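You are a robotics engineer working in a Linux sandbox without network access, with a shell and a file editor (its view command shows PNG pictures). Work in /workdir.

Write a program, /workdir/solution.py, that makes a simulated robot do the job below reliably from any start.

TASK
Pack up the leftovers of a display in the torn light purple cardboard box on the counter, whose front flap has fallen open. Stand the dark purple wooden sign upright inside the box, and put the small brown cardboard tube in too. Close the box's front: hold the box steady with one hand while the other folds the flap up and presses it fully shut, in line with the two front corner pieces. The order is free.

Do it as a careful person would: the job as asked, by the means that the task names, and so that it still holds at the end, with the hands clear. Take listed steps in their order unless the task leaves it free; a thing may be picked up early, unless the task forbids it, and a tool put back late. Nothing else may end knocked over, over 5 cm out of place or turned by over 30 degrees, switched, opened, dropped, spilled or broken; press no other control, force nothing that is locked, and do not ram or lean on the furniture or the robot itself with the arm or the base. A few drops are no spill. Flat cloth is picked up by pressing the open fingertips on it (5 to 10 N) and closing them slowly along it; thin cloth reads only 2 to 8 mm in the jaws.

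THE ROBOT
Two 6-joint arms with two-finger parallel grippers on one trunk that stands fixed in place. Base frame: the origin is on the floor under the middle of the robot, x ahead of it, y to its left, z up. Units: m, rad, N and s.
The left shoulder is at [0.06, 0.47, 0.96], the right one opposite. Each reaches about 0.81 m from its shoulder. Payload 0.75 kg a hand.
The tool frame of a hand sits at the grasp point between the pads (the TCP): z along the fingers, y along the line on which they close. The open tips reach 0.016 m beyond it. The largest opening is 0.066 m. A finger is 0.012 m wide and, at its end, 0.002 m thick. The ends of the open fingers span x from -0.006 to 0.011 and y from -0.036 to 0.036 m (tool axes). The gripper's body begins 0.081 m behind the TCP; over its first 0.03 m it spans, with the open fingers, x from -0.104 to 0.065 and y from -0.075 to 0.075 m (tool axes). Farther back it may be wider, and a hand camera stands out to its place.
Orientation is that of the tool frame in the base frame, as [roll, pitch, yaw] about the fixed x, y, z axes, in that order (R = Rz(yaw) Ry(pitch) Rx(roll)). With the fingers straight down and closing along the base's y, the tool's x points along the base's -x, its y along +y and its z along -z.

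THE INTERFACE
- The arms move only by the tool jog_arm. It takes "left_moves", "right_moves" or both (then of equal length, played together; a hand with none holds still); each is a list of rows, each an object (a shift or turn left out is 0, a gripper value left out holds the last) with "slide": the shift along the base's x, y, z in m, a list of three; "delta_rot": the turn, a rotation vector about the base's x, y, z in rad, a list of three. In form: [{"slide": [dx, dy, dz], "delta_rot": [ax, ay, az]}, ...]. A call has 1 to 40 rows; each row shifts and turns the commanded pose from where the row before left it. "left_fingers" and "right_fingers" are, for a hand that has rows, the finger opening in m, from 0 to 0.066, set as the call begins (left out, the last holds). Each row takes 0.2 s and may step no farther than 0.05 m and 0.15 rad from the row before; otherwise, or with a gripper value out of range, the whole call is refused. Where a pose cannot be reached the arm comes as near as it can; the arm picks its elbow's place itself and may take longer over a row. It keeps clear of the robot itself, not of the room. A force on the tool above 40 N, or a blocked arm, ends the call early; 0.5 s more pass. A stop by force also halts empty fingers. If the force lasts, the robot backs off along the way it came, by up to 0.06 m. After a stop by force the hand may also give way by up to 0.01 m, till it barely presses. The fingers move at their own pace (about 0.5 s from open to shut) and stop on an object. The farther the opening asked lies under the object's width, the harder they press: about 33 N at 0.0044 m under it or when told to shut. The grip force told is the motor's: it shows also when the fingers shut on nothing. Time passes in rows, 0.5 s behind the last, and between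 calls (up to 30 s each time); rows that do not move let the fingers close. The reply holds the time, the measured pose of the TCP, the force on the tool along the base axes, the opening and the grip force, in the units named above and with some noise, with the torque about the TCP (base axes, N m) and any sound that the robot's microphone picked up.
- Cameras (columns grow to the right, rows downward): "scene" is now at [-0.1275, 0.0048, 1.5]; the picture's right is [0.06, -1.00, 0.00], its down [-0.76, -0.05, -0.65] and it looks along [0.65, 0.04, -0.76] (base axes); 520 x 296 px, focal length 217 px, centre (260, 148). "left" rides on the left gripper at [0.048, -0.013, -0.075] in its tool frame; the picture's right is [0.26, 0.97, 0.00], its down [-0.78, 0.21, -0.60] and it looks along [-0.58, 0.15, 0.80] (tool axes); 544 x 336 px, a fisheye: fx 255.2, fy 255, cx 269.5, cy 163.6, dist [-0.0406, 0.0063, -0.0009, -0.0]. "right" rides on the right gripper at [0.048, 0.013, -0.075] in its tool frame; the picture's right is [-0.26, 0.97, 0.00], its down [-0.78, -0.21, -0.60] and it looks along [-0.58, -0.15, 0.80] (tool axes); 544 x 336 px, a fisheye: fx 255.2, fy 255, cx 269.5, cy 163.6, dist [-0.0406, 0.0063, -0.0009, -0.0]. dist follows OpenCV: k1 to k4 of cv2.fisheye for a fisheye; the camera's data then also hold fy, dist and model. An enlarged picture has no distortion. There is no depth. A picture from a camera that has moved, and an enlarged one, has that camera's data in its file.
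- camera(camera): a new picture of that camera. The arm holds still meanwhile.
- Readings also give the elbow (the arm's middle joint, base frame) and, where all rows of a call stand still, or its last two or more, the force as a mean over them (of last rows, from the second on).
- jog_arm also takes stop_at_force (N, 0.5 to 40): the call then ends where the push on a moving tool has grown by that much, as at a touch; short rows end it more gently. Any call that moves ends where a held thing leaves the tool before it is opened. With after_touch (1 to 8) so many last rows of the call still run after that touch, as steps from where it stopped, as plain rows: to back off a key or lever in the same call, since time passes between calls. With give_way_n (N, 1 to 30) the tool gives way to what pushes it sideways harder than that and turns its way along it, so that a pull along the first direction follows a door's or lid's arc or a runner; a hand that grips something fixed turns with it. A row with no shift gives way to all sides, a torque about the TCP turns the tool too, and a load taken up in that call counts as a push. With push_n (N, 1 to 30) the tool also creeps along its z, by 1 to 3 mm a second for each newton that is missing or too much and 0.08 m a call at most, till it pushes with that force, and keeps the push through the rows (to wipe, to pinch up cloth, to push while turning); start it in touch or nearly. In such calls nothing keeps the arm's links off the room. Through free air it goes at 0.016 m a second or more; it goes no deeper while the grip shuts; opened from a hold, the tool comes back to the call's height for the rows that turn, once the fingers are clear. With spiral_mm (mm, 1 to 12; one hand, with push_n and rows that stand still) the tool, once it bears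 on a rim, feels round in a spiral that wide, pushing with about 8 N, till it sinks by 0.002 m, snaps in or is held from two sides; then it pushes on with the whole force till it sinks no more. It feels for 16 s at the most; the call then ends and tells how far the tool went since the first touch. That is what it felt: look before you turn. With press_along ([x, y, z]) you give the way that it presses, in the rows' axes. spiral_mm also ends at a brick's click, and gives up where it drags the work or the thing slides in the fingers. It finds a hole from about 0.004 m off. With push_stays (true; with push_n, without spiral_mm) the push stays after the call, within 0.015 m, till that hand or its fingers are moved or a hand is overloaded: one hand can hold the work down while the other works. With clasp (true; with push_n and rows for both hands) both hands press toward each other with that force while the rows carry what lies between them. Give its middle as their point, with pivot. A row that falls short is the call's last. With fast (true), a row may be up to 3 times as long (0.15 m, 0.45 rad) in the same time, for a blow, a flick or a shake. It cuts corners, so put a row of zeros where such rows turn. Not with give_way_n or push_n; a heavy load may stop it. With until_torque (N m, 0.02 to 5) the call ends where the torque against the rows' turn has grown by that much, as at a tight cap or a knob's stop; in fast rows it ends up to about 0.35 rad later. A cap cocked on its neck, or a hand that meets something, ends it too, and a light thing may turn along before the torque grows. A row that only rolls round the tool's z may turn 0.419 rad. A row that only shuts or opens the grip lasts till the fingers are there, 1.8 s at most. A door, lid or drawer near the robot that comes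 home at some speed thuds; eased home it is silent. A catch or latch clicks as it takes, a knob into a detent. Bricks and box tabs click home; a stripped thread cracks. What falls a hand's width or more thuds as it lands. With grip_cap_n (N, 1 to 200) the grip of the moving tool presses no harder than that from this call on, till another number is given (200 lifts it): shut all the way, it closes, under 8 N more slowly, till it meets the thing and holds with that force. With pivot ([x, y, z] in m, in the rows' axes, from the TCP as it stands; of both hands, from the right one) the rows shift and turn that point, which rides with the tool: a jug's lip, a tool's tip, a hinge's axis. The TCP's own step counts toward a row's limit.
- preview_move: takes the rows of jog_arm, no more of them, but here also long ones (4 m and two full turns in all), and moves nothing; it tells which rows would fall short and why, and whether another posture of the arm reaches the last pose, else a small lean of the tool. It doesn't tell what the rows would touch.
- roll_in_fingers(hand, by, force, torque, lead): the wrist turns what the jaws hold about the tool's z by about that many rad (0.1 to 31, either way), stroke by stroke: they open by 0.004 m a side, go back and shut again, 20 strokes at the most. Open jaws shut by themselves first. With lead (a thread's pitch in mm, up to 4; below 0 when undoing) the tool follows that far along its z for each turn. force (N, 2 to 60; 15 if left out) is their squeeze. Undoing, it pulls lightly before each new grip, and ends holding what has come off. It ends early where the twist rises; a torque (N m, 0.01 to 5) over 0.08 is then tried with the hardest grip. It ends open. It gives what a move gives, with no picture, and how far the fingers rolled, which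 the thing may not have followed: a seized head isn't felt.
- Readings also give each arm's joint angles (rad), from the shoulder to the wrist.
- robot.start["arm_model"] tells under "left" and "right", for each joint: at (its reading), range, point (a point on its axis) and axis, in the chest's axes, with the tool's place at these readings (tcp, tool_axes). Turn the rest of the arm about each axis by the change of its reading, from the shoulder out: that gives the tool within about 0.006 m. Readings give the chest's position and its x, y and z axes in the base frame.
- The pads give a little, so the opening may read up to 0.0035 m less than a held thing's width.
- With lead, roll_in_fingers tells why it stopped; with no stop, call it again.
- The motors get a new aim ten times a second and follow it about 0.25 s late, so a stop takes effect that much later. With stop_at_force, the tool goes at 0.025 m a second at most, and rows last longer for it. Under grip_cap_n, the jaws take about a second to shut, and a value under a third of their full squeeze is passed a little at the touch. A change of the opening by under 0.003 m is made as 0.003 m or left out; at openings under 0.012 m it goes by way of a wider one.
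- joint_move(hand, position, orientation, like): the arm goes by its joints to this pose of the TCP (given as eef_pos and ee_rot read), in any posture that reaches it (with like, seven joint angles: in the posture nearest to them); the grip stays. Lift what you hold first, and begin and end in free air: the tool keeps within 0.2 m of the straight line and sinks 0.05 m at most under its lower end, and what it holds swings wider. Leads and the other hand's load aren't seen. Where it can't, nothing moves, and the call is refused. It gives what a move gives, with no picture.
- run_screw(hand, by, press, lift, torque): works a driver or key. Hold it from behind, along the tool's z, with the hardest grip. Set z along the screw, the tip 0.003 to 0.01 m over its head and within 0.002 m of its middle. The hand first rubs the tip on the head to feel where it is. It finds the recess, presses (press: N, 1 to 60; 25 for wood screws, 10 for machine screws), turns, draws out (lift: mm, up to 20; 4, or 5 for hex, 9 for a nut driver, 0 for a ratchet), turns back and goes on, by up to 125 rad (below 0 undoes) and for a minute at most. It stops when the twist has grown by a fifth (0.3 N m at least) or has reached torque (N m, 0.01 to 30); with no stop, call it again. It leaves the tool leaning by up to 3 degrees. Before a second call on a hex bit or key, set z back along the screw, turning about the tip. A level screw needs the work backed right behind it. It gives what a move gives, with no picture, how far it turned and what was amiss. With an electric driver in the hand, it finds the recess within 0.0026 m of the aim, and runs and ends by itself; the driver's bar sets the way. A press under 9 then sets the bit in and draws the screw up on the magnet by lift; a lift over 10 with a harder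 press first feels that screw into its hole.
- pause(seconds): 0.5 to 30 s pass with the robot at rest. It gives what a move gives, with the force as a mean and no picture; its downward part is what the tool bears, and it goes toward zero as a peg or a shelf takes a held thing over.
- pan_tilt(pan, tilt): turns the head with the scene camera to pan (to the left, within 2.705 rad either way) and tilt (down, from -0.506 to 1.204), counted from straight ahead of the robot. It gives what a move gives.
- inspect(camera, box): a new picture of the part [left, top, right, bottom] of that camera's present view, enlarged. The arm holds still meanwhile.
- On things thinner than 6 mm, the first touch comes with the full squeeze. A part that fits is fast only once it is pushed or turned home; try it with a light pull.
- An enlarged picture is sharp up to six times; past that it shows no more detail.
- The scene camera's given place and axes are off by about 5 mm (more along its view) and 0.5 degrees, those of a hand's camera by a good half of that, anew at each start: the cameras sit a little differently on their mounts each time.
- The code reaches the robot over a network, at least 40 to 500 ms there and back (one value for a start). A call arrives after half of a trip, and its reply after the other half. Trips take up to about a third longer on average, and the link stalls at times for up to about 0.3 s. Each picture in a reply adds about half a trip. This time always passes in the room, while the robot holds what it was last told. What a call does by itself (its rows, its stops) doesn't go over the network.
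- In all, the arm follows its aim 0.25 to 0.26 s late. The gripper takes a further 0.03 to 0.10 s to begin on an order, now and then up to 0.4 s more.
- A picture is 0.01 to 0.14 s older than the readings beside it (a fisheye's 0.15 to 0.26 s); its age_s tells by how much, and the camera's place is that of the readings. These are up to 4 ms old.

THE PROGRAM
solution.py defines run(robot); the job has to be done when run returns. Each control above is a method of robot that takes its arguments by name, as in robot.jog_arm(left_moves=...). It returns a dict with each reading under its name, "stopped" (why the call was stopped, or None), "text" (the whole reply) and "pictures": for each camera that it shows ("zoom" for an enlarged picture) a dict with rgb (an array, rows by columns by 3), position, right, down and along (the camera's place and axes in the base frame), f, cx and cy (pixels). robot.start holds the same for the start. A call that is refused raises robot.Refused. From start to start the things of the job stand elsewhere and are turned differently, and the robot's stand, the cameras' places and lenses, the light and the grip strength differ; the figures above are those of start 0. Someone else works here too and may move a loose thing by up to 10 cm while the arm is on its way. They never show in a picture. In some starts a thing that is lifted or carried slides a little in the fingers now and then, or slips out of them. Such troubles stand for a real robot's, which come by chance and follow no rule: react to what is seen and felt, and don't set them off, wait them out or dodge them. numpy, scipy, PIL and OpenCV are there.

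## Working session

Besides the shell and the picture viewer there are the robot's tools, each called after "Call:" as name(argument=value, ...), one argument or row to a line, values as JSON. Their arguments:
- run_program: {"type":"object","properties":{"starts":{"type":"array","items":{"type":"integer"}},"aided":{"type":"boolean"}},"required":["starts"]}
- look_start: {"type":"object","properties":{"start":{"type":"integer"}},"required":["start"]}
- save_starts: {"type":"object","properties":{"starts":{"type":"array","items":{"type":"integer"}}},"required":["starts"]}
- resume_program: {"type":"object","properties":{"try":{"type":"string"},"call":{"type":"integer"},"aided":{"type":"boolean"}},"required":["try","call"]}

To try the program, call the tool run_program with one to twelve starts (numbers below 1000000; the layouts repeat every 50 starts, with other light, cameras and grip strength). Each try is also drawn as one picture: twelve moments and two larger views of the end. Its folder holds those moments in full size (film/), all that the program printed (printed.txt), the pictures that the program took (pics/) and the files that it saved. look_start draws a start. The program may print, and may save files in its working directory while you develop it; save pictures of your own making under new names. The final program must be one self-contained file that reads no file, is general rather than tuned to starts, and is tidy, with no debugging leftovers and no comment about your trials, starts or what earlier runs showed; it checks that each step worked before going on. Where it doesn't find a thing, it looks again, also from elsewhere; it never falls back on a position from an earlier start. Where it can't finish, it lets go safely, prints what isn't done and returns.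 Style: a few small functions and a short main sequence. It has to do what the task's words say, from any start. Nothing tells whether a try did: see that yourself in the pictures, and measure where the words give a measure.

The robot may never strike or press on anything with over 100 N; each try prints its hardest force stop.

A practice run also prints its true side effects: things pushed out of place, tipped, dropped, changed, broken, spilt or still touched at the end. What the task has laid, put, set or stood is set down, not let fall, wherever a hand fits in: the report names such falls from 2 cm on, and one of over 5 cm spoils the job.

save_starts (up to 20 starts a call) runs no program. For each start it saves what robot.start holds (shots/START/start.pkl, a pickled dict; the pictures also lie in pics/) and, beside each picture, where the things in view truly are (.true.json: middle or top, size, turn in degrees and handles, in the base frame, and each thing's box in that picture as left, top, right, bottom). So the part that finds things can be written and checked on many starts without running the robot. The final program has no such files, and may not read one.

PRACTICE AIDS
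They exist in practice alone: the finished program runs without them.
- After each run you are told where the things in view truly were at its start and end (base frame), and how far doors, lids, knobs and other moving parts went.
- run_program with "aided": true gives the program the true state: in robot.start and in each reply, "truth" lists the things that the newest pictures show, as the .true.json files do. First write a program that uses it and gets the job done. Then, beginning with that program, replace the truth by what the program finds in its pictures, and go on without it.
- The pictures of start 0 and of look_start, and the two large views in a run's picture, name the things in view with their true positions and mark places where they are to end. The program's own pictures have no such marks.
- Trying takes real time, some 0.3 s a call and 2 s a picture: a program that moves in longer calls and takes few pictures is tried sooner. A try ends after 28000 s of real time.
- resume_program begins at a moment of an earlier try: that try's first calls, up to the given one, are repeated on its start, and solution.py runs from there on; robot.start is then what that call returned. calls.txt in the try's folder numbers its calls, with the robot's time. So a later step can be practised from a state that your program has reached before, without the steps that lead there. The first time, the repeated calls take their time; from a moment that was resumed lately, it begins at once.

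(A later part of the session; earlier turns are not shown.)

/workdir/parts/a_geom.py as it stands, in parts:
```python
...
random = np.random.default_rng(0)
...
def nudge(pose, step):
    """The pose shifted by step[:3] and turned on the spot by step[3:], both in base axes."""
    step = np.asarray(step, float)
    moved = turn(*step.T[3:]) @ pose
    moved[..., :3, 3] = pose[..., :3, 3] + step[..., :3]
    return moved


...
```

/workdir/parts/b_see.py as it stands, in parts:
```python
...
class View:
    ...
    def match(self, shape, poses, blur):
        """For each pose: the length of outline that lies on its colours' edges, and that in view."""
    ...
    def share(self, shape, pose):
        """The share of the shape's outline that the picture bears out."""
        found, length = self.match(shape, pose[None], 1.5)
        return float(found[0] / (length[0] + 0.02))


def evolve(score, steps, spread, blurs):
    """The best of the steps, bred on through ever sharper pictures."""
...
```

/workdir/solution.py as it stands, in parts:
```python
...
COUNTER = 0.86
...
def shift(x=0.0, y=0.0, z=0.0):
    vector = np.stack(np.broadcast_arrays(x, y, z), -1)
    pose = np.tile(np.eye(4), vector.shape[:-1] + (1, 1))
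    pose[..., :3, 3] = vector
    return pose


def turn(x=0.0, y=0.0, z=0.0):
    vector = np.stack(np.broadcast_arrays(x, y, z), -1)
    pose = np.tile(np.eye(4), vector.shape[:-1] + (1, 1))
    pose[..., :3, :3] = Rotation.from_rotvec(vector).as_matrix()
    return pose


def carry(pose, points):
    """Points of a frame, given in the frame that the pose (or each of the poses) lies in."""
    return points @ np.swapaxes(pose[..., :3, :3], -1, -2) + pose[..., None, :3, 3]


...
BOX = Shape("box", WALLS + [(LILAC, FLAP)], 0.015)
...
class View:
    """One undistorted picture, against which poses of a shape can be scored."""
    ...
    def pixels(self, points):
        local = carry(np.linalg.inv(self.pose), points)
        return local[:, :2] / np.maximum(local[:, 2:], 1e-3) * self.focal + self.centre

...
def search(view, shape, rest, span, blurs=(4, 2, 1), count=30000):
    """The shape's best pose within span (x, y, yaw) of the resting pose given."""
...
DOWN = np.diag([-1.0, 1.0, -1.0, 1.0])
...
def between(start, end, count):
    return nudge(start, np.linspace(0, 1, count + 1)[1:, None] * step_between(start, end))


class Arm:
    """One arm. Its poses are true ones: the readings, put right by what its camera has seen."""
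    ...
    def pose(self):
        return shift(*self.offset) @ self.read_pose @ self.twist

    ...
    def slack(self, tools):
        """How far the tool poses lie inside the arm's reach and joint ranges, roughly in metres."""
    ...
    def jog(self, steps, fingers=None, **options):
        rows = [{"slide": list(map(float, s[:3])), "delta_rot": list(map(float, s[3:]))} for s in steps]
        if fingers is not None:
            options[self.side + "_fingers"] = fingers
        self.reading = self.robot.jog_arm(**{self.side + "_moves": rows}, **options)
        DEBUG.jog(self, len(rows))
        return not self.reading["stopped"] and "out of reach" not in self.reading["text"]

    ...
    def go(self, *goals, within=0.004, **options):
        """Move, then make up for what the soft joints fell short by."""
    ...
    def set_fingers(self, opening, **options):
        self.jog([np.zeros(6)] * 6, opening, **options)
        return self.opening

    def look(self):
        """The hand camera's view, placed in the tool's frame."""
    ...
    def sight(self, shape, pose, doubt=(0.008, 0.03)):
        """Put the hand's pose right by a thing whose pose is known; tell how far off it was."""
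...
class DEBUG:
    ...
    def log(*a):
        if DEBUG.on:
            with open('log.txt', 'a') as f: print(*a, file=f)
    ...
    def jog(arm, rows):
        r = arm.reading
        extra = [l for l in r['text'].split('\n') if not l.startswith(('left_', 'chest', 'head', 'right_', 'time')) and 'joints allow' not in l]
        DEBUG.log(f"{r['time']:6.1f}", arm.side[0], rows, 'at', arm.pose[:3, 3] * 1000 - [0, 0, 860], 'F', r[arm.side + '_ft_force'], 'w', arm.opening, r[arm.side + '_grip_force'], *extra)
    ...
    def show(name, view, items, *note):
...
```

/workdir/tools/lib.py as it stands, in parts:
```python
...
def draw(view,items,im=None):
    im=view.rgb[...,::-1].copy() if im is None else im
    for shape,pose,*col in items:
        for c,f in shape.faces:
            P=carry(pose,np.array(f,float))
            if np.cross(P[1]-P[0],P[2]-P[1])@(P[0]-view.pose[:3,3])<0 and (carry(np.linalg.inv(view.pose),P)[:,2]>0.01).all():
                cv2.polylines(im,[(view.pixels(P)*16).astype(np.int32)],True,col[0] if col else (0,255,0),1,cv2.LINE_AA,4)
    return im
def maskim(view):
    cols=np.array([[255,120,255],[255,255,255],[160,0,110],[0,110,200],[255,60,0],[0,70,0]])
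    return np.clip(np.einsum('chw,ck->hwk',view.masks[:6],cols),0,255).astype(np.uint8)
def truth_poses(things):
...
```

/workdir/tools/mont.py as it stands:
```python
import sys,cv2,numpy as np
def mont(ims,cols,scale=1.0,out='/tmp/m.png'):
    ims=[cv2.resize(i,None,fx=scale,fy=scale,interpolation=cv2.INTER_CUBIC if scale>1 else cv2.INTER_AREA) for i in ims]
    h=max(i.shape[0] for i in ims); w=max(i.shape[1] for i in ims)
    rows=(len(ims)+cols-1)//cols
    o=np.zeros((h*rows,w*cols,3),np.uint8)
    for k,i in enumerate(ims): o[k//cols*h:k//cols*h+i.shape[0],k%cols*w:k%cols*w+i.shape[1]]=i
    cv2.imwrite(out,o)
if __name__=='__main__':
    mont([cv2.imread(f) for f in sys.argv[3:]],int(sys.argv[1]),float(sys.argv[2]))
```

```bash
cd /workdir && cat parts/c_arm.py parts/y_debug.py; cat /tmp/z_exp.py; cat tools/lib.py
```

```text
# ---------------------------------------------------------------- the arms

DOWN = np.diag([-1.0, 1.0, -1.0, 1.0])
OPEN = 0.066


class Setback(Exception):
    """A step did not go as planned; the scene has to be looked at again."""


def hand_balls(opening):
    """Balls (x, y, z, radius) that fill the hand, in the tool's frame."""
    finger = [(0.003, 0.002, 0.011, 0.005), (0.003, 0.003, 0.002, 0.007)]
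    finger += [(0.003 + side * x, y, z, radius) for side in (-1, 1) for x, y, z, radius in (
        (0.006, 0.005, -0.008, 0.006), (0.010, 0.008, -0.02, 0.007), (0.013, 0.011, -0.034, 0.009),
        (0.017, 0.014, -0.05, 0.011), (0.008, 0.014, -0.068, 0.014))]
    balls = [(x, side * (y + opening / 2), z, r) for side in (-1, 1) for x, y, z, r in finger]
    balls += [(x, y, -0.092, 0.017) for x in (-0.012, 0.012) for y in np.linspace(-0.062, 0.062, 8)]
    balls += [(0.052, y, -0.084, 0.014) for y in (-0.013, 0.013)]
    balls += [(x, 0, -0.122, 0.028) for x in (-0.088, -0.06, -0.03)]
    return np.array(balls + [(0, 0, z, 0.038) for z in (-0.125, -0.16, -0.2)])


def between(start, end, count):
    return nudge(start, np.linspace(0, 1, count + 1)[1:, None] * step_between(start, end))


class Arm:
    """One arm. Its poses are true ones: the readings, put right by what its camera has seen."""

    def __init__(self, robot, side):
        self.robot, self.side, self.reading = robot, side, robot.start
        self.sign = 1 if side == "left" else -1
        joints = robot.start["arm_model"][side]["point"]
        self.shoulder = np.add(robot.start["chest position"], joints[1])
        self.home = shift(0.27, self.sign * 0.36, 1.13) @ turn(z=-self.sign * 0.95) @ DOWN
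        self.offset, self.twist, self.mount, self.white = np.zeros(3), np.eye(4), np.eye(4), None

    @property
    def read_pose(self):
        spin = Rotation.from_euler("xyz", self.reading[self.side + "_ee_rot"]).as_rotvec()
        return shift(*self.reading[self.side + "_eef_pos"]) @ turn(*spin)

    @property
    def pose(self):
        return shift(*self.offset) @ self.read_pose @ self.twist

    @property
    def opening(self):
        return self.reading[self.side + "_grip_width"]

    def slack(self, tools):
        """How far the tool poses lie inside the arm's reach and joint ranges, roughly in metres."""
        tools = shift(*-self.offset) @ tools @ self.twist.T
        x, y, z = np.moveaxis(tools[..., :3, 3] - 0.2 * tools[..., :3, 2] - self.shoulder, -1, 0)
        span = np.sqrt(x * x + y * y + z * z)
        dip = np.arccos(np.minimum((span * span - 0.0035) / (0.6 * span), 1)) - np.arcsin(z / span)
        wrist = np.swapaxes(turn(z=np.arctan2(y, x)) @ turn(y=dip), -1, -2) @ tools
        bend = np.arccos(np.clip(wrist[..., 0, 2], -1, 1))
        rolls = np.abs([np.arctan2(wrist[..., 0, 1], -wrist[..., 0, 0]), np.arctan2(wrist[..., 1, 2], -wrist[..., 2, 2])])
        return np.min([0.6 - span, span - 0.22, (2.15 - bend) / 5, (bend - 0.25) / 5, (2.85 - rolls.max(0)) / 10], 0)

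    def jog(self, steps, fingers=None, **options):
        rows = [{"slide": list(map(float, s[:3])), "delta_rot": list(map(float, s[3:]))} for s in steps]
        if fingers is not None:
            options[self.side + "_fingers"] = fingers
        self.reading = self.robot.jog_arm(**{self.side + "_moves": rows}, **options)
        DEBUG.jog(self, len(rows))
        return not self.reading["stopped"] and "out of reach" not in self.reading["text"]

    def move(self, *goals, pace=0.02, **options):
        """Go through the goals in straight lines, by pace metres a row; false if cut short."""
        steps = []
        for start, goal in zip((self.pose,) + goals, goals):
            step = step_between(start, goal)
            count = int(max(np.linalg.norm(step[:3]), np.linalg.norm(step[3:]) / 5) / pace) + 1
            steps += [step / count] * count
        return all(self.jog(steps[i:i + 40], **options) for i in range(0, len(steps), 40))

    def go(self, *goals, within=0.004, **options):
        """Move, then make up for what the soft joints fell short by."""
        if not self.move(*goals, **options):
            raise Setback(f"the {self.side} arm was stopped: {self.reading['stopped'] or 'out of reach'}")
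        for _ in range(4):
            miss = step_between(self.pose, goals[-1])
            DEBUG.log('   miss', miss * 1000)
            if np.linalg.norm(miss[:3]) < within or not self.jog([miss / 2] * 2):
                break

    def set_fingers(self, opening, **options):
        self.jog([np.zeros(6)] * 6, opening, **options)
        return self.opening

    def look(self):
        """The hand camera's view, placed in the tool's frame."""
        view = View(self.robot.inspect(camera=self.side, box=[110, 10, 430, 330])["pictures"]["zoom"], self.white)
        self.reading = self.robot.pause(seconds=0.5)
        view.pose = np.linalg.inv(self.read_pose) @ view.pose
        if self.white is None:
            steps = evolve(lambda s, blur: view.match(FINGERS, shift(*s.T), blur)[0] - 500 * np.sum(s * s, 1),
                           random.normal(0, 0.003, (500, 3)), 0.0002, (6, 3, 1))
            self.white, self.mount = view.white, shift(*-steps)
            DEBUG.show('fingers', view, [(FINGERS, shift(*steps))], steps)
        view.pose = self.mount @ view.pose
        return view

    def sight(self, shape, pose, doubt=(0.008, 0.03)):
        """Put the hand's pose right by a thing whose pose is known; tell how far off it was."""
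        view, before, doubt = self.look(), self.pose, np.repeat(doubt, 3)

        def score(steps, blur):
            found, length = view.match(shape, np.linalg.inv(nudge(before, steps)) @ pose, blur)
            return found - 0.15 * length - 0.004 * np.sum((steps / doubt) ** 2, 1)

        step = evolve(score, random.normal(0, 1.3, (4000, 6)) * doubt, np.repeat([2e-4, 2e-3], 3), (8, 4, 4, 2, 2, 1))
        after = nudge(before, step)
        DEBUG.show('sight_' + self.side, view, [(shape, np.linalg.inv(after) @ pose)], step * [1e3, 1e3, 1e3, 57, 57, 57])
        if view.share(shape, np.linalg.inv(after) @ pose) < 0.25 or np.abs(step / doubt).max() > 3.5:
            raise Setback(f"the {shape.name} is not where it was")
        self.offset = self.offset + step[:3]
        self.twist[:3, :3] = self.read_pose[:3, :3].T @ after[:3, :3]
        return np.linalg.norm(step[:3])


import pickle, time
np.set_printoptions(precision=1, suppress=True, linewidth=200)
class DEBUG:
    n = 0
    on = True
    @staticmethod
    def log(*a):
        if DEBUG.on:
            with open('log.txt', 'a') as f: print(*a, file=f)
    @staticmethod
    def jog(arm, rows):
        r = arm.reading
        extra = [l for l in r['text'].split('\n') if not l.startswith(('left_', 'chest', 'head', 'right_', 'time')) and 'joints allow' not in l]
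        DEBUG.log(f"{r['time']:6.1f}", arm.side[0], rows, 'at', arm.pose[:3, 3] * 1000 - [0, 0, 860], 'F', r[arm.side + '_ft_force'], 'w', arm.opening, r[arm.side + '_grip_force'], *extra)
    @staticmethod
    def show(name, view, items, *note):
        if not DEBUG.on: return
        DEBUG.n += 1
        im = view.rgb[..., ::-1].copy()
        for shape, pose in items:
            for c, f in shape.faces:
                P = carry(pose, np.array(f, float))
                if np.cross(P[1] - P[0], P[2] - P[1]) @ (P[0] - view.pose[:3, 3]) < 0 and (carry(np.linalg.inv(view.pose), P)[:, 2] > 0.01).all() and (shape.name != 'tube' or len(f) > 4):
                    cv2.polylines(im, [(view.pixels(P) * 16).astype(np.int32)], True, (0, 255, 0), 1, cv2.LINE_AA, 4)
        cv2.putText(im, f'{DEBUG.n} {name}', (3, 14), 0, 0.5, (0, 0, 255))
        cv2.imwrite(f'dbg_{DEBUG.n:03d}_{name}.png', im)
        pickle.dump(dict(rgb=view.rgb, f=view.focal, centre=view.centre, pose=view.pose, white=view.white, items=[(s.name, p) for s, p in items]), open(f'dbg_{DEBUG.n:03d}_{name}.pkl', 'wb'))
        DEBUG.log('PIC', DEBUG.n, name, [(s.name, round(view.share(s, p), 2), round(float(view.match(s, p[None], 1.5)[1][0]), 2)) for s, p in items], *note)

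def head(robot,X,half,white=None):
    cam=View(robot.camera(camera='scene')['pictures']['scene']) if not hasattr(head,'cam') else head.cam
    head.cam=cam
    u,v=cam.pixels(np.array([X]))[0]; r=cam.focal*half/np.linalg.norm(X-cam.pose[:3,3])
    return View(robot.inspect(camera='scene',box=[int(x) for x in (max(0,u-r*1.75),max(0,v-r),min(520,u+r*1.75),min(296,v+r))])['pictures']['zoom'],cam.white)
def flap(r):
    DEBUG.log('      TRUTH',[(t.get('now'),t.get('top'),t.get('yaw')) for t in r['truth'] if 'flap' in t['name'] or ('top' in t and 'torn' in t['name'])])
def run(robot):
    L,R=Arm(robot,'left'),Arm(robot,'right')
    robot.pan_tilt(pan=0,tilt=0.9)
    for a in (L,R): a.go(a.home,within=.01)
    v=head(robot,np.array([0.4,-0.03,0.9]),0.29)
    box=search(v,BOX,shift(.38,-.05,COUNTER),(.18,.25,.6));DEBUG.show('over',v,[(BOX,box)],box[:3,3]*1000)
    for a in (L,R): a.sight(BOX,box,(.008,.06))
    hold=box@shift(0.065,0.1215,0.133)@turn(z=.047)@turn(y=-0.4)@DOWN
    L.go(shift(z=.06)@hold); L.sight(BOX,box)
    L.go(shift(z=.05)@hold,hold,within=.0015,fingers=.03,pace=.01); 
    L.set_fingers(0,grip_cap_n=20)
    def tip(x,z,pitch=.78): return box@shift(x,0.0,z)@turn(y=-pitch)@turn(z=np.pi/2)@DOWN@shift(0,-0.011,-0.014)
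    R.go(tip(-.09,.15));R.go(tip(-.09,.03)); R.sight(BOX,box)
    R.go(tip(-.08,.01),fingers=.02,within=.0015)
    snap=lambda n:DEBUG.show(n,head(robot,carry(box,np.array([[0,0,.06]]))[0],.16),[])
    snap('ready')
    DEBUG.log('descend')
    for i in range(8): R.jog([np.array([0,0,-.002,0,0,0])])
    DEBUG.show('down',R.look(),[]);flap(R.reading)
    last=np.array([-.08,-.004])
    for k,(x,z) in enumerate(((-.065,-.004),(-.055,-.004),(-.048,-.002),(-.044,.012),(-.036,.026),(-.024,.036),(-.012,.042),(-.004,.043),(.002,.043),(.008,.043))):
        d=box[:3,:3]@[x-last[0],0,z-last[1]];last=[x,z]
        R.jog([np.r_[d,0,0,0]/4]*4);DEBUG.log('      tip',carry(np.linalg.inv(box)@R.pose,np.array([[0,.011,.014]]))*1000);flap(R.reading)
        if k in (2,4,6,9):DEBUG.show('push',R.look(),[])
    snap('pressed')
    R.go(tip(-.05,.06));flap(R.reading)
    DEBUG.show('back',R.look(),[])
    R.go(tip(-.09,.2),R.home)
    L.set_fingers(.03);L.go(shift(z=.06)@hold,L.home)
    snap('end')
import glob,pickle,sys,time,json
sys.path.insert(0,'/workdir/tools')
from mont import mont
for f in sorted(glob.glob('/workdir/parts/[a-y]_*.py')): exec(compile(open(f).read(),f,'exec'))
np.set_printoptions(precision=4,suppress=True,linewidth=160)
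def draw(view,items,im=None):
    im=view.rgb[...,::-1].copy() if im is None else im
    for shape,pose,*col in items:
        for c,f in shape.faces:
            P=carry(pose,np.array(f,float))
            if np.cross(P[1]-P[0],P[2]-P[1])@(P[0]-view.pose[:3,3])<0 and (carry(np.linalg.inv(view.pose),P)[:,2]>0.01).all():
                cv2.polylines(im,[(view.pixels(P)*16).astype(np.int32)],True,col[0] if col else (0,255,0),1,cv2.LINE_AA,4)
    return im
def maskim(view):
    cols=np.array([[255,120,255],[255,255,255],[160,0,110],[0,110,200],[255,60,0],[0,70,0]])
    return np.clip(np.einsum('chw,ck->hwk',view.masks[:6],cols),0,255).astype(np.uint8)
def truth_poses(things):
    o={}
    for t in things:
        y=np.radians(t.get('yaw',0))
        if t['name']=='torn display box' and 'top' in t: o['box']=shift(*t['top'][:2],COUNTER)@turn(z=y+np.pi/2)@shift(-0.076,-0.007)@turn(z=0.04)
        if t['name']=='desk sign': o['sign']=shift(*t['centre'][:2],COUNTER)@turn(z=y)@shift(0,-0.004)
        if t['name']=='spent label core': o['tube']=shift(*t['centre'])
        if t['name']=='cash box': o['cash']=shift(*t['centre'][:2],COUNTER)
    return o
```

```bash
cd /workdir && python3 tools/mont.py 3 0.7 runs/010_start9/pics/0{02,05,07,11,14,16}_zoom.png; cat runs/009_start9/printed.txt | head; grep -l coin shots/*/pics/*.true.json shots/*/*.json 2>/dev/null | head
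```

```text
(no output)
```

View /tmp/m.png

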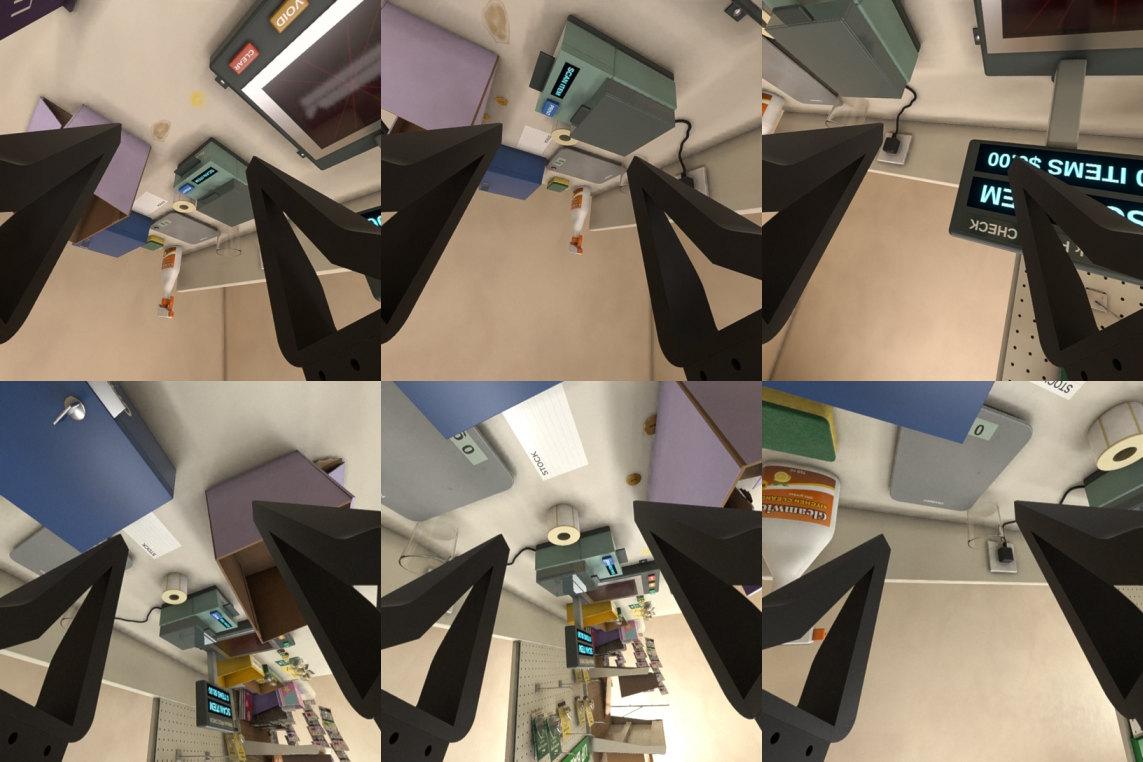

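```bash
cd /workdir && python3 -c "
import cv2
a=cv2.imread('runs/010_start9/pics/014_zoom.png');b=cv2.imread('runs/010_start9/pics/005_zoom.png');print(a.shape)
import numpy as np
cv2.imwrite('/tmp/m.png',np.hstack([cv2.resize(a[20:180,310:470],None,fx=3,fy=3,interpolation=cv2.INTER_CUBIC),cv2.resize(b[80:240,90:250],None,fx=3,fy=3,interpolation=cv2.INTER_CUBIC)]))
"; ls shots/9 shots/9/pics; python3 -c "
import json,glob
for f in glob.glob('/workdir/shots/9/pics/*.true.json'):
    for t in json.load(open(f)) if isinstance(json.load(open(f)),list) else json.load(open(f))['things']:
        if any(k in t['name'] for k in ('torn','sign','core')): print(t)
    break
"
```

```text
(544, 544, 3)
shots/9:
pics
start.pkl

shots/9/pics:
000_left.json
000_left.png
000_left.true.json
000_right.json
000_right.png
000_right.true.json
000_scene.json
000_scene.png
000_scene.true.json
{'name': 'desk sign', 'centre': [0.296, 0.234, 0.93], 'size': [0.088, 0.036, 0.14], 'yaw': 83.0, 'tilt': 0, 'foot_top_z': [0.86, 1.0], 'box': [116, 156, 166, 190]}
{'name': 'torn display box', 'top': [0.419, -0.068, 0.864], 'size': [0.226, 0.13], 'yaw': -98.0}
{'name': 'spent label core', 'centre': [0.293, -0.372, 0.887], 'size': [0.025, 0.026, 0.054], 'yaw': 111.0, 'tilt': 0, 'foot_top_z': [0.86, 0.914], 'box': [315, 135, 325, 149]}
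{'name': 'torn display box', 'centre': [0.417, -0.068, 0.945], 'size': [0.258, 0.158, 0.168], 'yaw': -98.0, 'tilt': 1, 'foot_top_z': [0.86, 1.03], 'box': [190, 89, 270, 158]}
{'name': 'torn box flap', 'centre': [0.313, -0.061, 0.869], 'handles': [[0.286, -0.055, 0.868]], 'moves': 'turns', 'axis': [0.1, 0.99, 0.0], 'pivot': [0.351, 0.014, 0.862], 'now': 0.3, 'shut_open': [88.0, 0.0], 'box': [215, 148, 262, 170]}
```

View /tmp/m.png

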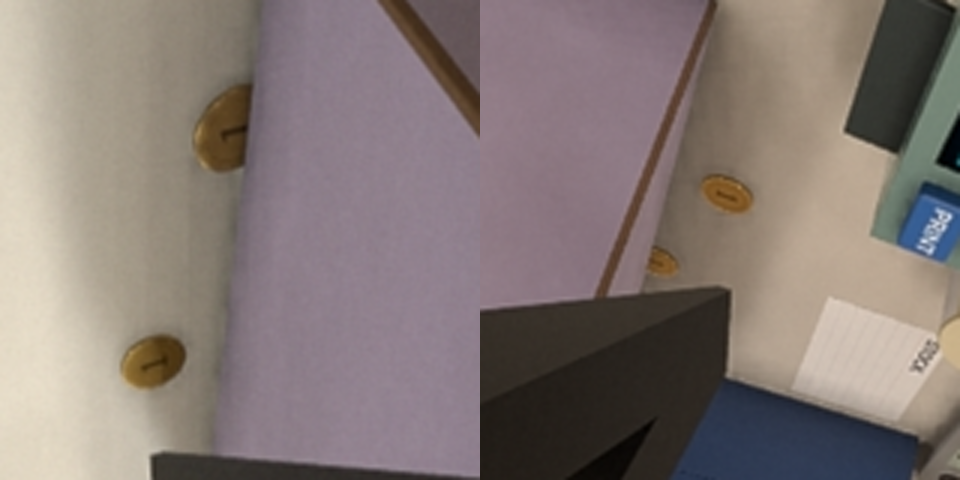

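```bash
cd /workdir && cat > /tmp/z_exp.py <<'EOF'

def head(robot,X,half,white=None):
    cam=View(robot.camera(camera='scene')['pictures']['scene']) if not hasattr(head,'cam') else head.cam
    head.cam=cam
    u,v=cam.pixels(np.array([X]))[0]; r=cam.focal*half/np.linalg.norm(X-cam.pose[:3,3])
    return View(robot.inspect(camera='scene',box=[int(x) for x in (max(0,u-r*1.75),max(0,v-r),min(520,u+r*1.75),min(296,v+r))])['pictures']['zoom'],cam.white)
def run(robot):
    L,R=Arm(robot,'left'),Arm(robot,'right')
    robot.pan_tilt(pan=0,tilt=0.9)
    for a in (L,R): a.go(a.home,within=.01)
    v=head(robot,np.array([0.4,-0.03,0.9]),0.29)
    box=search(v,BOX,shift(.38,-.05,COUNTER),(.18,.25,.6));DEBUG.show('over',v,[(BOX,box)],box[:3,3]*1000)
    def flap(n):
        r=R.reading
        DEBUG.log('   ',n,'tip',carry(np.linalg.inv(box)@R.pose,np.array([[0.004,-.034,.014]]))[0]*1000,[t.get('now') if 'now' in t else (t.get('top'),t.get('yaw')) for t in r['truth'] if 'flap' in t['name'] or ('top' in t and 'torn' in t['name'])])
    def peek(a,n): DEBUG.show(n,a.look(),[(BOX,np.linalg.inv(a.pose)@box)])
    for a in (L,R): a.sight(BOX,box,(.005,.06))
    hold=box@shift(0.065,0.1215,0.133)@turn(z=.047)@turn(y=-0.4)@DOWN
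    L.go(shift(z=.06)@hold); peek(L,'above')
    L.go(shift(z=.05)@hold,hold,within=.003,fingers=.04,pace=.01); 
    L.set_fingers(0,grip_cap_n=30)
    def tip(x,z,pitch=.96): return box@shift(x,0.0,z)@turn(z=.4)@turn(y=-pitch)@turn(z=-np.pi/2)@DOWN@shift(-0.004,0.034,-0.014)
    DEBUG.log('slack',R.slack(between(R.pose,tip(-.09,.15),8))*1000,R.slack(tip(-.08,0))*1000)
    R.go(tip(-.09,.15));peek(R,'high');R.go(tip(-.10,.06)); peek(R,'mid')
    R.go(tip(-.08,.02),within=.003);peek(R,'low')
    snap=lambda n:DEBUG.show(n,head(robot,carry(box,np.array([[0,0,.06]]))[0],.16),[])
    snap('ready')
    still=[np.zeros(6)]
    X=list(map(float,box[:3,0]))
    for i in range(3): R.jog(still*4,push_n=1,press_along=[0,0,-1]);flap('land')
    peek(R,'landed')
    for i in range(4): R.jog(still*3,push_n=2,press_along=X);flap('butt')
    peek(R,'butted')
    for i in range(5): R.jog([np.array([0,0,.003,0,0,0])]*3,push_n=2,press_along=X);flap('rise')
    peek(R,'risen')
    for f in (2,2,4,6,9): R.jog(still*4,push_n=f,press_along=X);flap(f'press{f}')
    peek(R,'pressed')
    snap('pressed')
    R.go(tip(-.05,.05));flap('back')
    peek(R,'back')
    R.go(tip(-.09,.2),R.home)
    L.set_fingers(.03);L.go(shift(z=.06)@hold,L.home)
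    snap('end')
EOF
cat parts/[a-y]_*.py /tmp/z_exp.py > solution.py
python3 - <<'EOF'
exec(open('/workdir/tools/lib.py').read())
class Rb: start=pickle.load(open('/workdir/shots/9/start.pkl','rb'))
R=Arm(Rb,'right')
box=truth_poses(json.load(open('/workdir/shots/9/pics/000_scene.true.json')))['box']
for yaw in (0,.4,.7):
  for s in (-1,1):
    def tip(x,z,pitch=.96): return box@shift(x,0.0,z)@turn(z=yaw)@turn(y=-pitch)@turn(z=s*np.pi/2)@DOWN@shift(-0.004,-s*0.034,-0.014)
    print(yaw,s,R.slack(between(R.home,tip(-.09,.15),8))*1000,R.slack(tip(-.08,0))*1000, tip(-.08,0)[:3,3], (tip(-.08,0)@shift(z=-.2))[:3,3])
EOF
```

```text
Traceback (most recent call last):
  File "<stdin>", line 4, in <module>
  File "<string>", line 20, in truth_poses
AttributeError: 'str' object has no attribute 'get'
```

```bash
cd /workdir && cat >> tools/lib.py <<'EOF'
def layout(n):
    class Rb: start=pickle.load(open(f'/workdir/shots/{n}/start.pkl','rb'))
    d=json.load(open(f'/workdir/shots/{n}/pics/000_scene.true.json'))
    return Rb,truth_poses(d['things'])
EOF
python3 - <<'EOF'
exec(open('/workdir/tools/lib.py').read())
Rb,T=layout(9)
R=Arm(Rb,'right');box=T['box']
for yaw in (0,.4,.7):
  for s in (-1,1):
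    def tip(x,z,pitch=.96): return box@shift(x,0.0,z)@turn(z=yaw)@turn(y=-pitch)@turn(z=s*np.pi/2)@DOWN@shift(-0.004,-s*0.034,-0.014)
    print(yaw,s,R.slack(between(R.home,tip(-.09,.15),8)).round(3)*1000,R.slack(tip(-.08,0)).round(3)*1000, tip(-.08,0)[:3,3], (tip(-.08,0)@shift(z=-.2))[:3,3])
EOF
```

```text
0 -1 [104. 147. 164. 145.  80.  24. -19.  -8.] 28.0 [ 0.2708 -0.0612  0.8959] [ 0.1077 -0.0449  1.0106]
0 1 [ 90. 108. 120. 130. 136. 139. 136. 120.] 161.0 [ 0.2716 -0.0532  0.8959] [ 0.1085 -0.0369  1.0106]
0.4 -1 [ 99. 137. 171. 153. 119.  64.   8. -26.] 27.0 [ 0.272  -0.0578  0.8959] [ 0.1155 -0.1063  1.0106]
0.4 1 [ 95. 118. 139. 158. 176. 184. 174. 162.] 122.0 [ 0.2697 -0.0502  0.8959] [ 0.1131 -0.0987  1.0106]
0.7 -1 [ 95. 129. 171. 161. 116.  81.  45. -12.] 35.0 [ 0.272  -0.0552  0.8959] [ 0.1369 -0.1477  1.0106]
0.7 1 [ 98. 126. 153. 180. 174. 147. 122.  98.] 70.0 [ 0.2675 -0.0486  0.8959] [ 0.1323 -0.1411  1.0106]
```

```bash
cd /workdir && sed -i 's/@turn(z=.4)@turn(y=-pitch)@turn(z=-np.pi\/2)@DOWN@shift(-0.004,0.034,-0.014)/@turn(y=-pitch)@turn(z=np.pi\/2)@DOWN@shift(-0.004,-0.034,-0.014)/; s/\[\[0.004,-.034,.014\]\]/[[0.004,.034,.014]]/; s/box@shift(x,0.0,z)/box@shift(x,-0.01,z)/' /tmp/z_exp.py && cat parts/[a-y]_*.py /tmp/z_exp.py > solution.py && grep -n "def tip" solution.py
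```

```text
390:    def tip(x,z,pitch=.96): return box@shift(x,-0.01,z)@turn(y=-pitch)@turn(z=np.pi/2)@DOWN@shift(-0.004,-0.034,-0.014)
```

Call:
run_program(
  starts=[9],
  aided=true,
)

```text
start 9: the program ran to its end; ended at 85 s after 65 calls; force stops 0; side effects: none; picture: runs/011_start9/film.png
truly, at the start (base frame, m): desk sign middle [0.296, 0.234, 0.93], turned 83.0 degrees; torn display box top [0.419, -0.068, 0.864], turned -98.0 degrees; spent label core middle [0.293, -0.372, 0.887], turned 111.0 degrees; torn display box middle [0.417, -0.068, 0.945], turned -98.0 degrees; torn box flap middle [0.313, -0.061, 0.869], turned to 0.3 degrees (shut 88.0, open 0.0); price checker switch middle [0.506, 0.437, 0.899], turned to 12.0 degrees (shut -12.0, open 12.0); void key middle [0.506, 0.36, 0.898], slid to -0.0 (shut 0.0, open 0.003); clear key middle [0.506, 0.3, 0.898], slid to -0.0 (shut 0.0, open 0.003); mint swirl lid middle [0.55, 0.565, 0.883], turned -90.0 degrees; cash box key middle [0.522, -0.38, 0.946], turned to 0.0 degrees (shut 0.0, open 90.0); mint lip balm tester middle [0.55, 0.565, 0.866], turned -90.0 degrees; lemon swirl lid middle [0.55, 0.64, 0.883], turned -90.0 degrees; lemon lip balm tester middle [0.55, 0.64, 0.866], turned -90.0 degrees; cash box lid middle [0.587, -0.38, 0.95], turned to -0.0 degrees (shut 0.0, open 105.0)
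truly, at the end (base frame, m): desk sign middle [0.296, 0.234, 0.93], turned 83.0 degrees; torn display box top [0.429, 0.019, 0.863], turned -86.0 degrees; spent label core middle [0.293, -0.372, 0.887], turned 111.0 degrees; torn display box middle [0.428, 0.018, 0.944], turned -86.0 degrees; torn box flap middle [0.323, 0.003, 0.87], turned to 0.2 degrees (shut 88.0, open 0.0); void key middle [0.506, 0.36, 0.898], slid to -0.0 (shut 0.0, open 0.003); clear key middle [0.506, 0.3, 0.898], slid to -0.0 (shut 0.0, open 0.003); price checker switch middle [0.506, 0.437, 0.899], turned to 12.0 degrees (shut -12.0, open 12.0); cash box lid middle [0.587, -0.38, 0.95], turned to -0.0 degrees (shut 0.0, open 105.0); cash box middle [0.59, -0.38, 0.897], turned -90.0 degrees; coin middle [0.489, -0.137, 0.861], turned -99.0 degrees; mint swirl lid middle [0.55, 0.565, 0.883], turned -90.0 degrees; mint lip balm tester middle [0.55, 0.565, 0.866], turned -90.0 degrees
truly, parts that move: torn box flap turns from 88 (shut) to 0 (open) degrees: 0.3 at the start, 0.2 to 0.3 on the way, 0.2 at the end; price checker switch turns from -12 (shut) to 12 (open) degrees: 12 at the start, 12 to 12 on the way, 12 at the end; void key slides from 0 (shut) to 3 (open) mm: -0 at the start, -0 to -0 on the way, -0 at the end; clear key slides from 0 (shut) to 3 (open) mm: -0 at the start, -0 to -0 on the way, -0 at the end; cash box key turns from 0 (shut) to 90 (open) degrees: 0 at the start, 0 to 0 on the way, 0 at the end; cash box lid turns from 0 (shut) to 105 (open) degrees: -0 at the start, -0 to -0 on the way, -0 at the end; label printer lid turns from 0 (shut) to 110 (open) degrees: -0 at the start, -0 to -0 on the way, -0 at the end; top supply chest drawer slides from 0 (shut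) to 615 (open) mm: 0 at the start, 0 to 0 on the way, 0 at the end
```

```bash
cd /workdir && grep -v miss runs/011_start9/log.txt | cut -c1-170 | head -70; python3 tools/mont.py 5 0.45 runs/011_start9/dbg_*.png
```

```text
   3.9 l 10 at [272.2 360.9 270.5] F [5.6, -2.0, 7.8] w 0.0659 0.1
   6.5 r 10 at [ 271.7 -360.4  270.8] F [10.1, 5.8, 9.8] w 0.0659 0.0
PIC 1 over [('box', 0.58, 2.08)] [351.4 -56.5 860. ]
PIC 2 fingers [('fingers', 0.43, 0.25)] [-0. -0.  0.]
PIC 3 sight_left [('box', 0.68, 1.32)] [-0.2 -1.1 -0.9 -5.4 -0.4  1.6]
PIC 4 fingers [('fingers', 0.54, 0.25)] [-0. -0.  0.]
PIC 5 sight_right [('box', 0.53, 2.0)] [12.5  3.1 -2.9 -3.5 -1.9  4.8]
  16.4 l 18 at [427.   60.1 188. ] F [-14.3, 19.9, -9.8] w 0.0659 0.1
  17.4 l 2 at [427.   58.  189.3] F [-12.1, 17.0, -8.7] w 0.0659 0.1
PIC 6 above [('box', 0.12, 0.5)]
  20.7 l 6 at [426.9  55.2 120.5] F [14.1, -18.9, 4.3] w 0.0401 0.0
  21.7 l 2 at [428.7  57.6 129.8] F [14.2, -21.3, 5.0] w 0.0401 0.0
  22.8 l 2 at [428.6  59.5 131.1] F [-0.6, 1.2, -6.6] w 0.0401 0.1
  24.8 l 6 at [427.4  59.2 131.4] F [-1.2, 0.8, -8.4] w 0.0 25.8
slack [ 87.7 106.6 121.6 132.9 140.9 146.  141.2 126.7] 172.74460161599924
  28.6 r 16 at [264.1 -59.9 184.2] F [-0.9, -15.3, -4.1] w 0.0659 0.1
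  29.6 r 2 at [268.6 -52.9 185.4] F [-2.7, -17.4, -3.7] w 0.0659 0.1
PIC 7 high [('box', -0.01, 1.06)]
  32.7 r 5 at [261.8 -52.1 101.5] F [0.5, 3.8, 6.4] w 0.0659 0.1
  33.7 r 2 at [259.5 -52.   96.1] F [0.6, 3.2, 5.0] w 0.0659 0.0
PIC 8 mid [('box', 0.01, 1.33)]
  36.3 r 3 at [277.8 -55.6  56. ] F [-0.3, 5.4, 6.6] w 0.0659 0.0
PIC 9 low [('box', 0.01, 1.22)]
PIC 10 ready []
  39.3 r 4 at [278.1 -56.1  52.7] F [-0.1, 4.5, 6.3] w 0.0659 0.0
    land tip [-80.8 -10.8  16.8] [([0.414, 0.026, 0.863], -92.0), 0.3]
  40.7 r 4 at [278.3 -55.9  49.4] F [-0.2, 2.8, 5.1] w 0.0659 0.1
    land tip [-80.6 -10.6  13.5] [([0.414, 0.026, 0.863], -92.0), 0.3]
  42.2 r 4 at [278.  -55.8  46.6] F [-0.7, 2.4, 6.1] w 0.0659 0.0
    land tip [-81.  -10.6  10.7] [([0.414, 0.026, 0.863], -92.0), 0.3]
PIC 11 landed [('box', 0.03, 1.23)]
  44.8 r 3 at [281.3 -56.5  45.5] F [-0.3, 4.7, 5.4] w 0.0659 0.1
    butt tip [-77.6 -10.9   9.6] [([0.414, 0.026, 0.863], -92.0), 0.3]
  46.0 r 3 at [285.  -57.   45.4] F [-1.5, -0.5, 4.6] w 0.0659 0.1
    butt tip [-73.9 -11.    9.5] [([0.414, 0.026, 0.863], -92.0), 0.3]
  47.2 r 3 at [289.  -57.8  45.7] F [-1.8, -2.1, 4.9] w 0.0659 0.0
    butt tip [-69.8 -11.4   9.8] [([0.414, 0.026, 0.863], -92.0), 0.3]
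  48.5 r 3 at [293.  -58.1  45.5] F [-2.0, -0.6, 5.1] w 0.0659 0.1
    butt tip [-65.8 -11.3   9.6] [([0.414, 0.026, 0.863], -92.0), 0.3]
PIC 12 butted [('box', 0.02, 1.21)]
  51.1 r 3 at [297.  -60.1  45.2] F [-1.7, -10.2, -2.8] w 0.0659 0.0
    rise tip [-61.6 -13.8   9.4] [([0.414, 0.026, 0.863], -92.0), 0.3]
  52.3 r 3 at [300.6 -61.7  46.9] F [-1.3, -5.1, -7.2] w 0.0659 0.0
    rise tip [-57.9 -15.8  11.2] [([0.414, 0.026, 0.863], -92.0), 0.3]
  53.6 r 3 at [304.5 -62.3  52.8] F [-0.4, -1.3, -9.6] w 0.0659 0.0
    rise tip [-53.9 -16.3  17.1] [([0.414, 0.026, 0.863], -92.0), 0.3]
  54.8 r 3 at [308.4 -62.4  61.8] F [-1.0, -1.7, -9.1] w 0.0659 0.0
    rise tip [-50.1 -16.   26.1] [([0.414, 0.026, 0.863], -92.0), 0.3]
  56.0 r 3 at [312.1 -61.9  70.5] F [-0.5, -0.1, -8.7] w 0.0659 0.1
    rise tip [-46.5 -15.1  34.8] [([0.414, 0.026, 0.863], -92.0), 0.3]
PIC 13 risen [('box', 0.02, 1.2)]
  58.8 r 4 at [317.1 -63.9  71.3] F [-2.1, -2.2, -8.2] w 0.0659 0.1
    press2 tip [-41.3 -16.7  35.7] [([0.414, 0.026, 0.863], -92.0), 0.3]
  60.3 r 4 at [322.4 -64.3  72.2] F [-1.8, -3.6, -7.2] w 0.0659 0.1
    press2 tip [-36.1 -16.5  36.6] [([0.416, 0.025, 0.863], -91.0), 0.3]
  61.7 r 4 at [333.1 -65.1  73.7] F [-2.8, -5.5, -5.6] w 0.0659 0.1
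    press4 tip [-25.4 -16.   38. ] [([0.423, 0.023, 0.863], -89.0), 0.2]
  63.1 r 4 at [344.8 -66.9  75.5] F [-3.5, -5.8, -4.7] w 0.0659 0.2
    press6 tip [-13.6 -16.5  39.8] [([0.426, 0.021, 0.863], -87.0), 0.2]
  64.5 r 4 at [359.7 -67.2  80.1] F [-4.7, -9.5, -1.7] w 0.0659 0.2
    press9 tip [  1.3 -15.   44.4] [([0.429, 0.019, 0.863], -86.0), 0.2]
PIC 14 pressed [('box', 0.02, 1.03)]
PIC 15 pressed []
  67.4 r 3 at [313.2 -54.3  80.6] F [4.3, 17.5, -3.9] w 0.0659 0.0
  68.4 r 2 at [308.7 -58.6  86.1] F [5.3, 17.7, -3.3] w 0.0659 0.1
    back tip [-50.2 -10.1  50.2] [([0.429, 0.019, 0.863], -86.0), 0.2]
PIC 16 back [('box', 0.01, 1.2)]
  75.2 r 24 at [ 273.6 -357.8  282.2] F [7.2, 4.9, 5.1] w 0.0659 0.1
  76.2 r 2 at [ 269.1 -360.2  272.1] F [10.2, 6.3, 10.1] w 0.0659 0.1
  78.3 l 6 at [427.6  59.1 131.7] F [9.9, -12.4, 1.1] w 0.03 0.0
```

View /tmp/m.png

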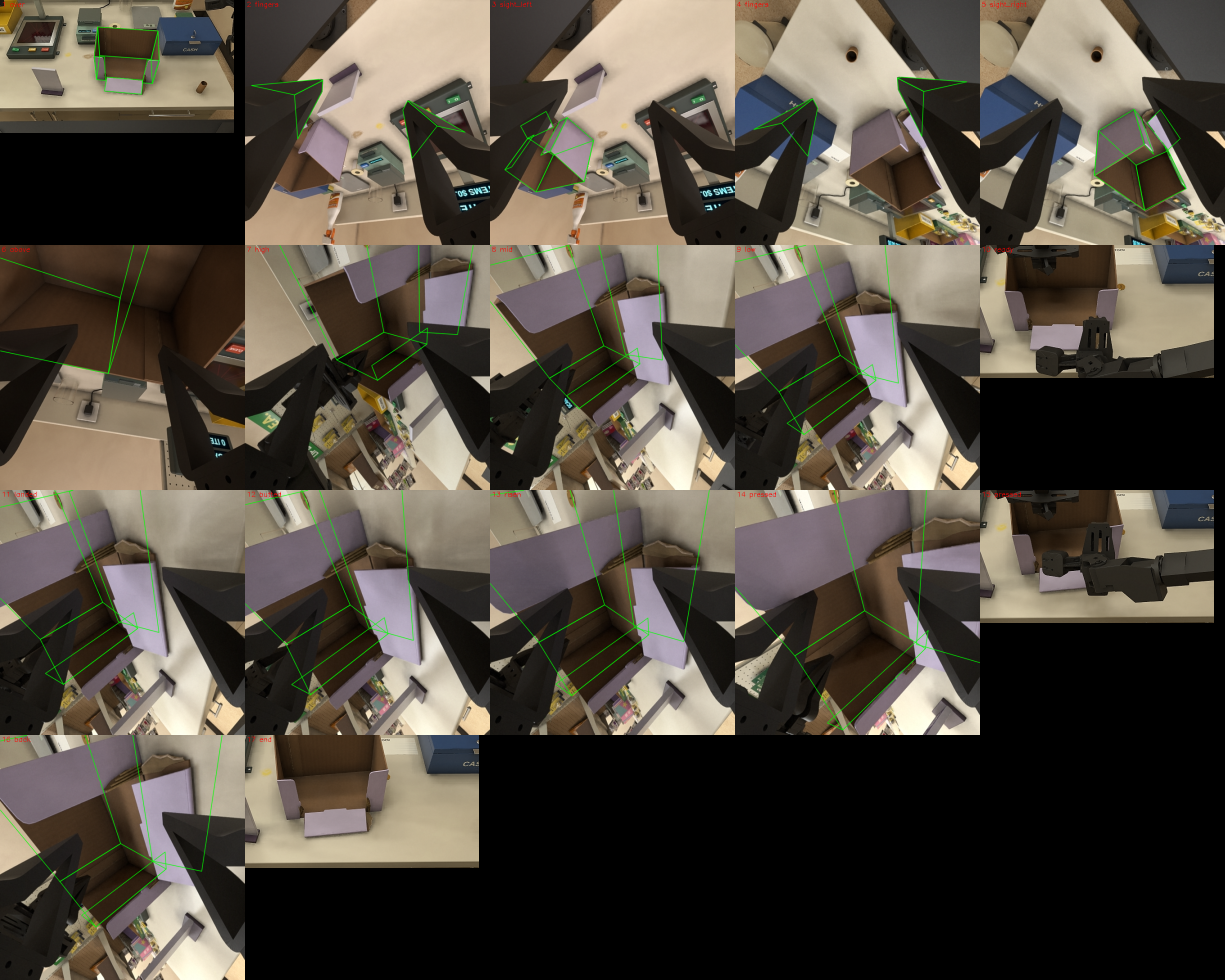

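```bash
cd /workdir && cat >> tools/lib.py <<'EOF'
DEBUG.on=False
def load(run,n):
    d=pickle.load(open(glob.glob(f'/workdir/runs/{run}/dbg_{n:03d}_*.pkl')[0],'rb'))
    P=d['pose']
    v=View(dict(rgb=d['rgb'],f=d['f'],cx=d['centre'][0]+.5,cy=d['centre'][1]+.5,position=P[:3,3],right=P[:3,0],down=P[:3,1],along=P[:3,2]),d['white'])
    return v,[p for _,p in d['items']]
EOF
python3 - <<'EOF'
exec(open('/workdir/tools/lib.py').read())
run='011_start9'
_,(b0,)=load(run,1)
v,_=load(run,10)
box=search(v,BOX,b0,(.1,.12,.3));print(box[:3,3],v.share(BOX,box))
ims=[]
for n in (7,8,9,12,13):
    view,(it,)=load(run,n); before=b0@np.linalg.inv(it)
    doubt=np.repeat((.008,.03),3)
    def score(steps, blur):
        found, length = view.match(BOX, np.linalg.inv(nudge(before, steps)) @ box, blur)
        return found - 0.15 * length - 0.004 * np.sum((steps / doubt) ** 2, 1)
    step = evolve(score, random.normal(0, 1.3, (4000, 6)) * doubt, np.repeat([2e-4, 2e-3], 3), (8, 4, 4, 2, 2, 1))
    P=np.linalg.inv(nudge(before,step))@box
    print(n,(step*[1e3,1e3,1e3,57,57,57]).round(1),view.share(BOX,P),view.focal)
    if n in(7,8): ims+=[np.vstack([draw(view,[(BOX,P)]),draw(view,[(BOX,P)],maskim(view))])]
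cv2.imwrite('/tmp/m.png',np.hstack(ims))
EOF
```

```text
[0.3439 0.0297 0.86  ] 0.3907119929790497
7 [-5.8 13.9  5.3  0.9 -0.5  3.5] 0.44727927446365356 290.2
8 [-4.7 15.3  4.9  1.1  0.   4.6] 0.42586371302604675 290.2
9 [-5.6 15.9  6.   1.   0.4  5.1] 0.33806368708610535 290.2
12 [-4.9 15.8  4.5  1.   0.5  5.6] 0.36198216676712036 290.2
13 [-5.7 16.6  5.5  0.4  0.4  4.4] 0.38223737478256226 290.2
```

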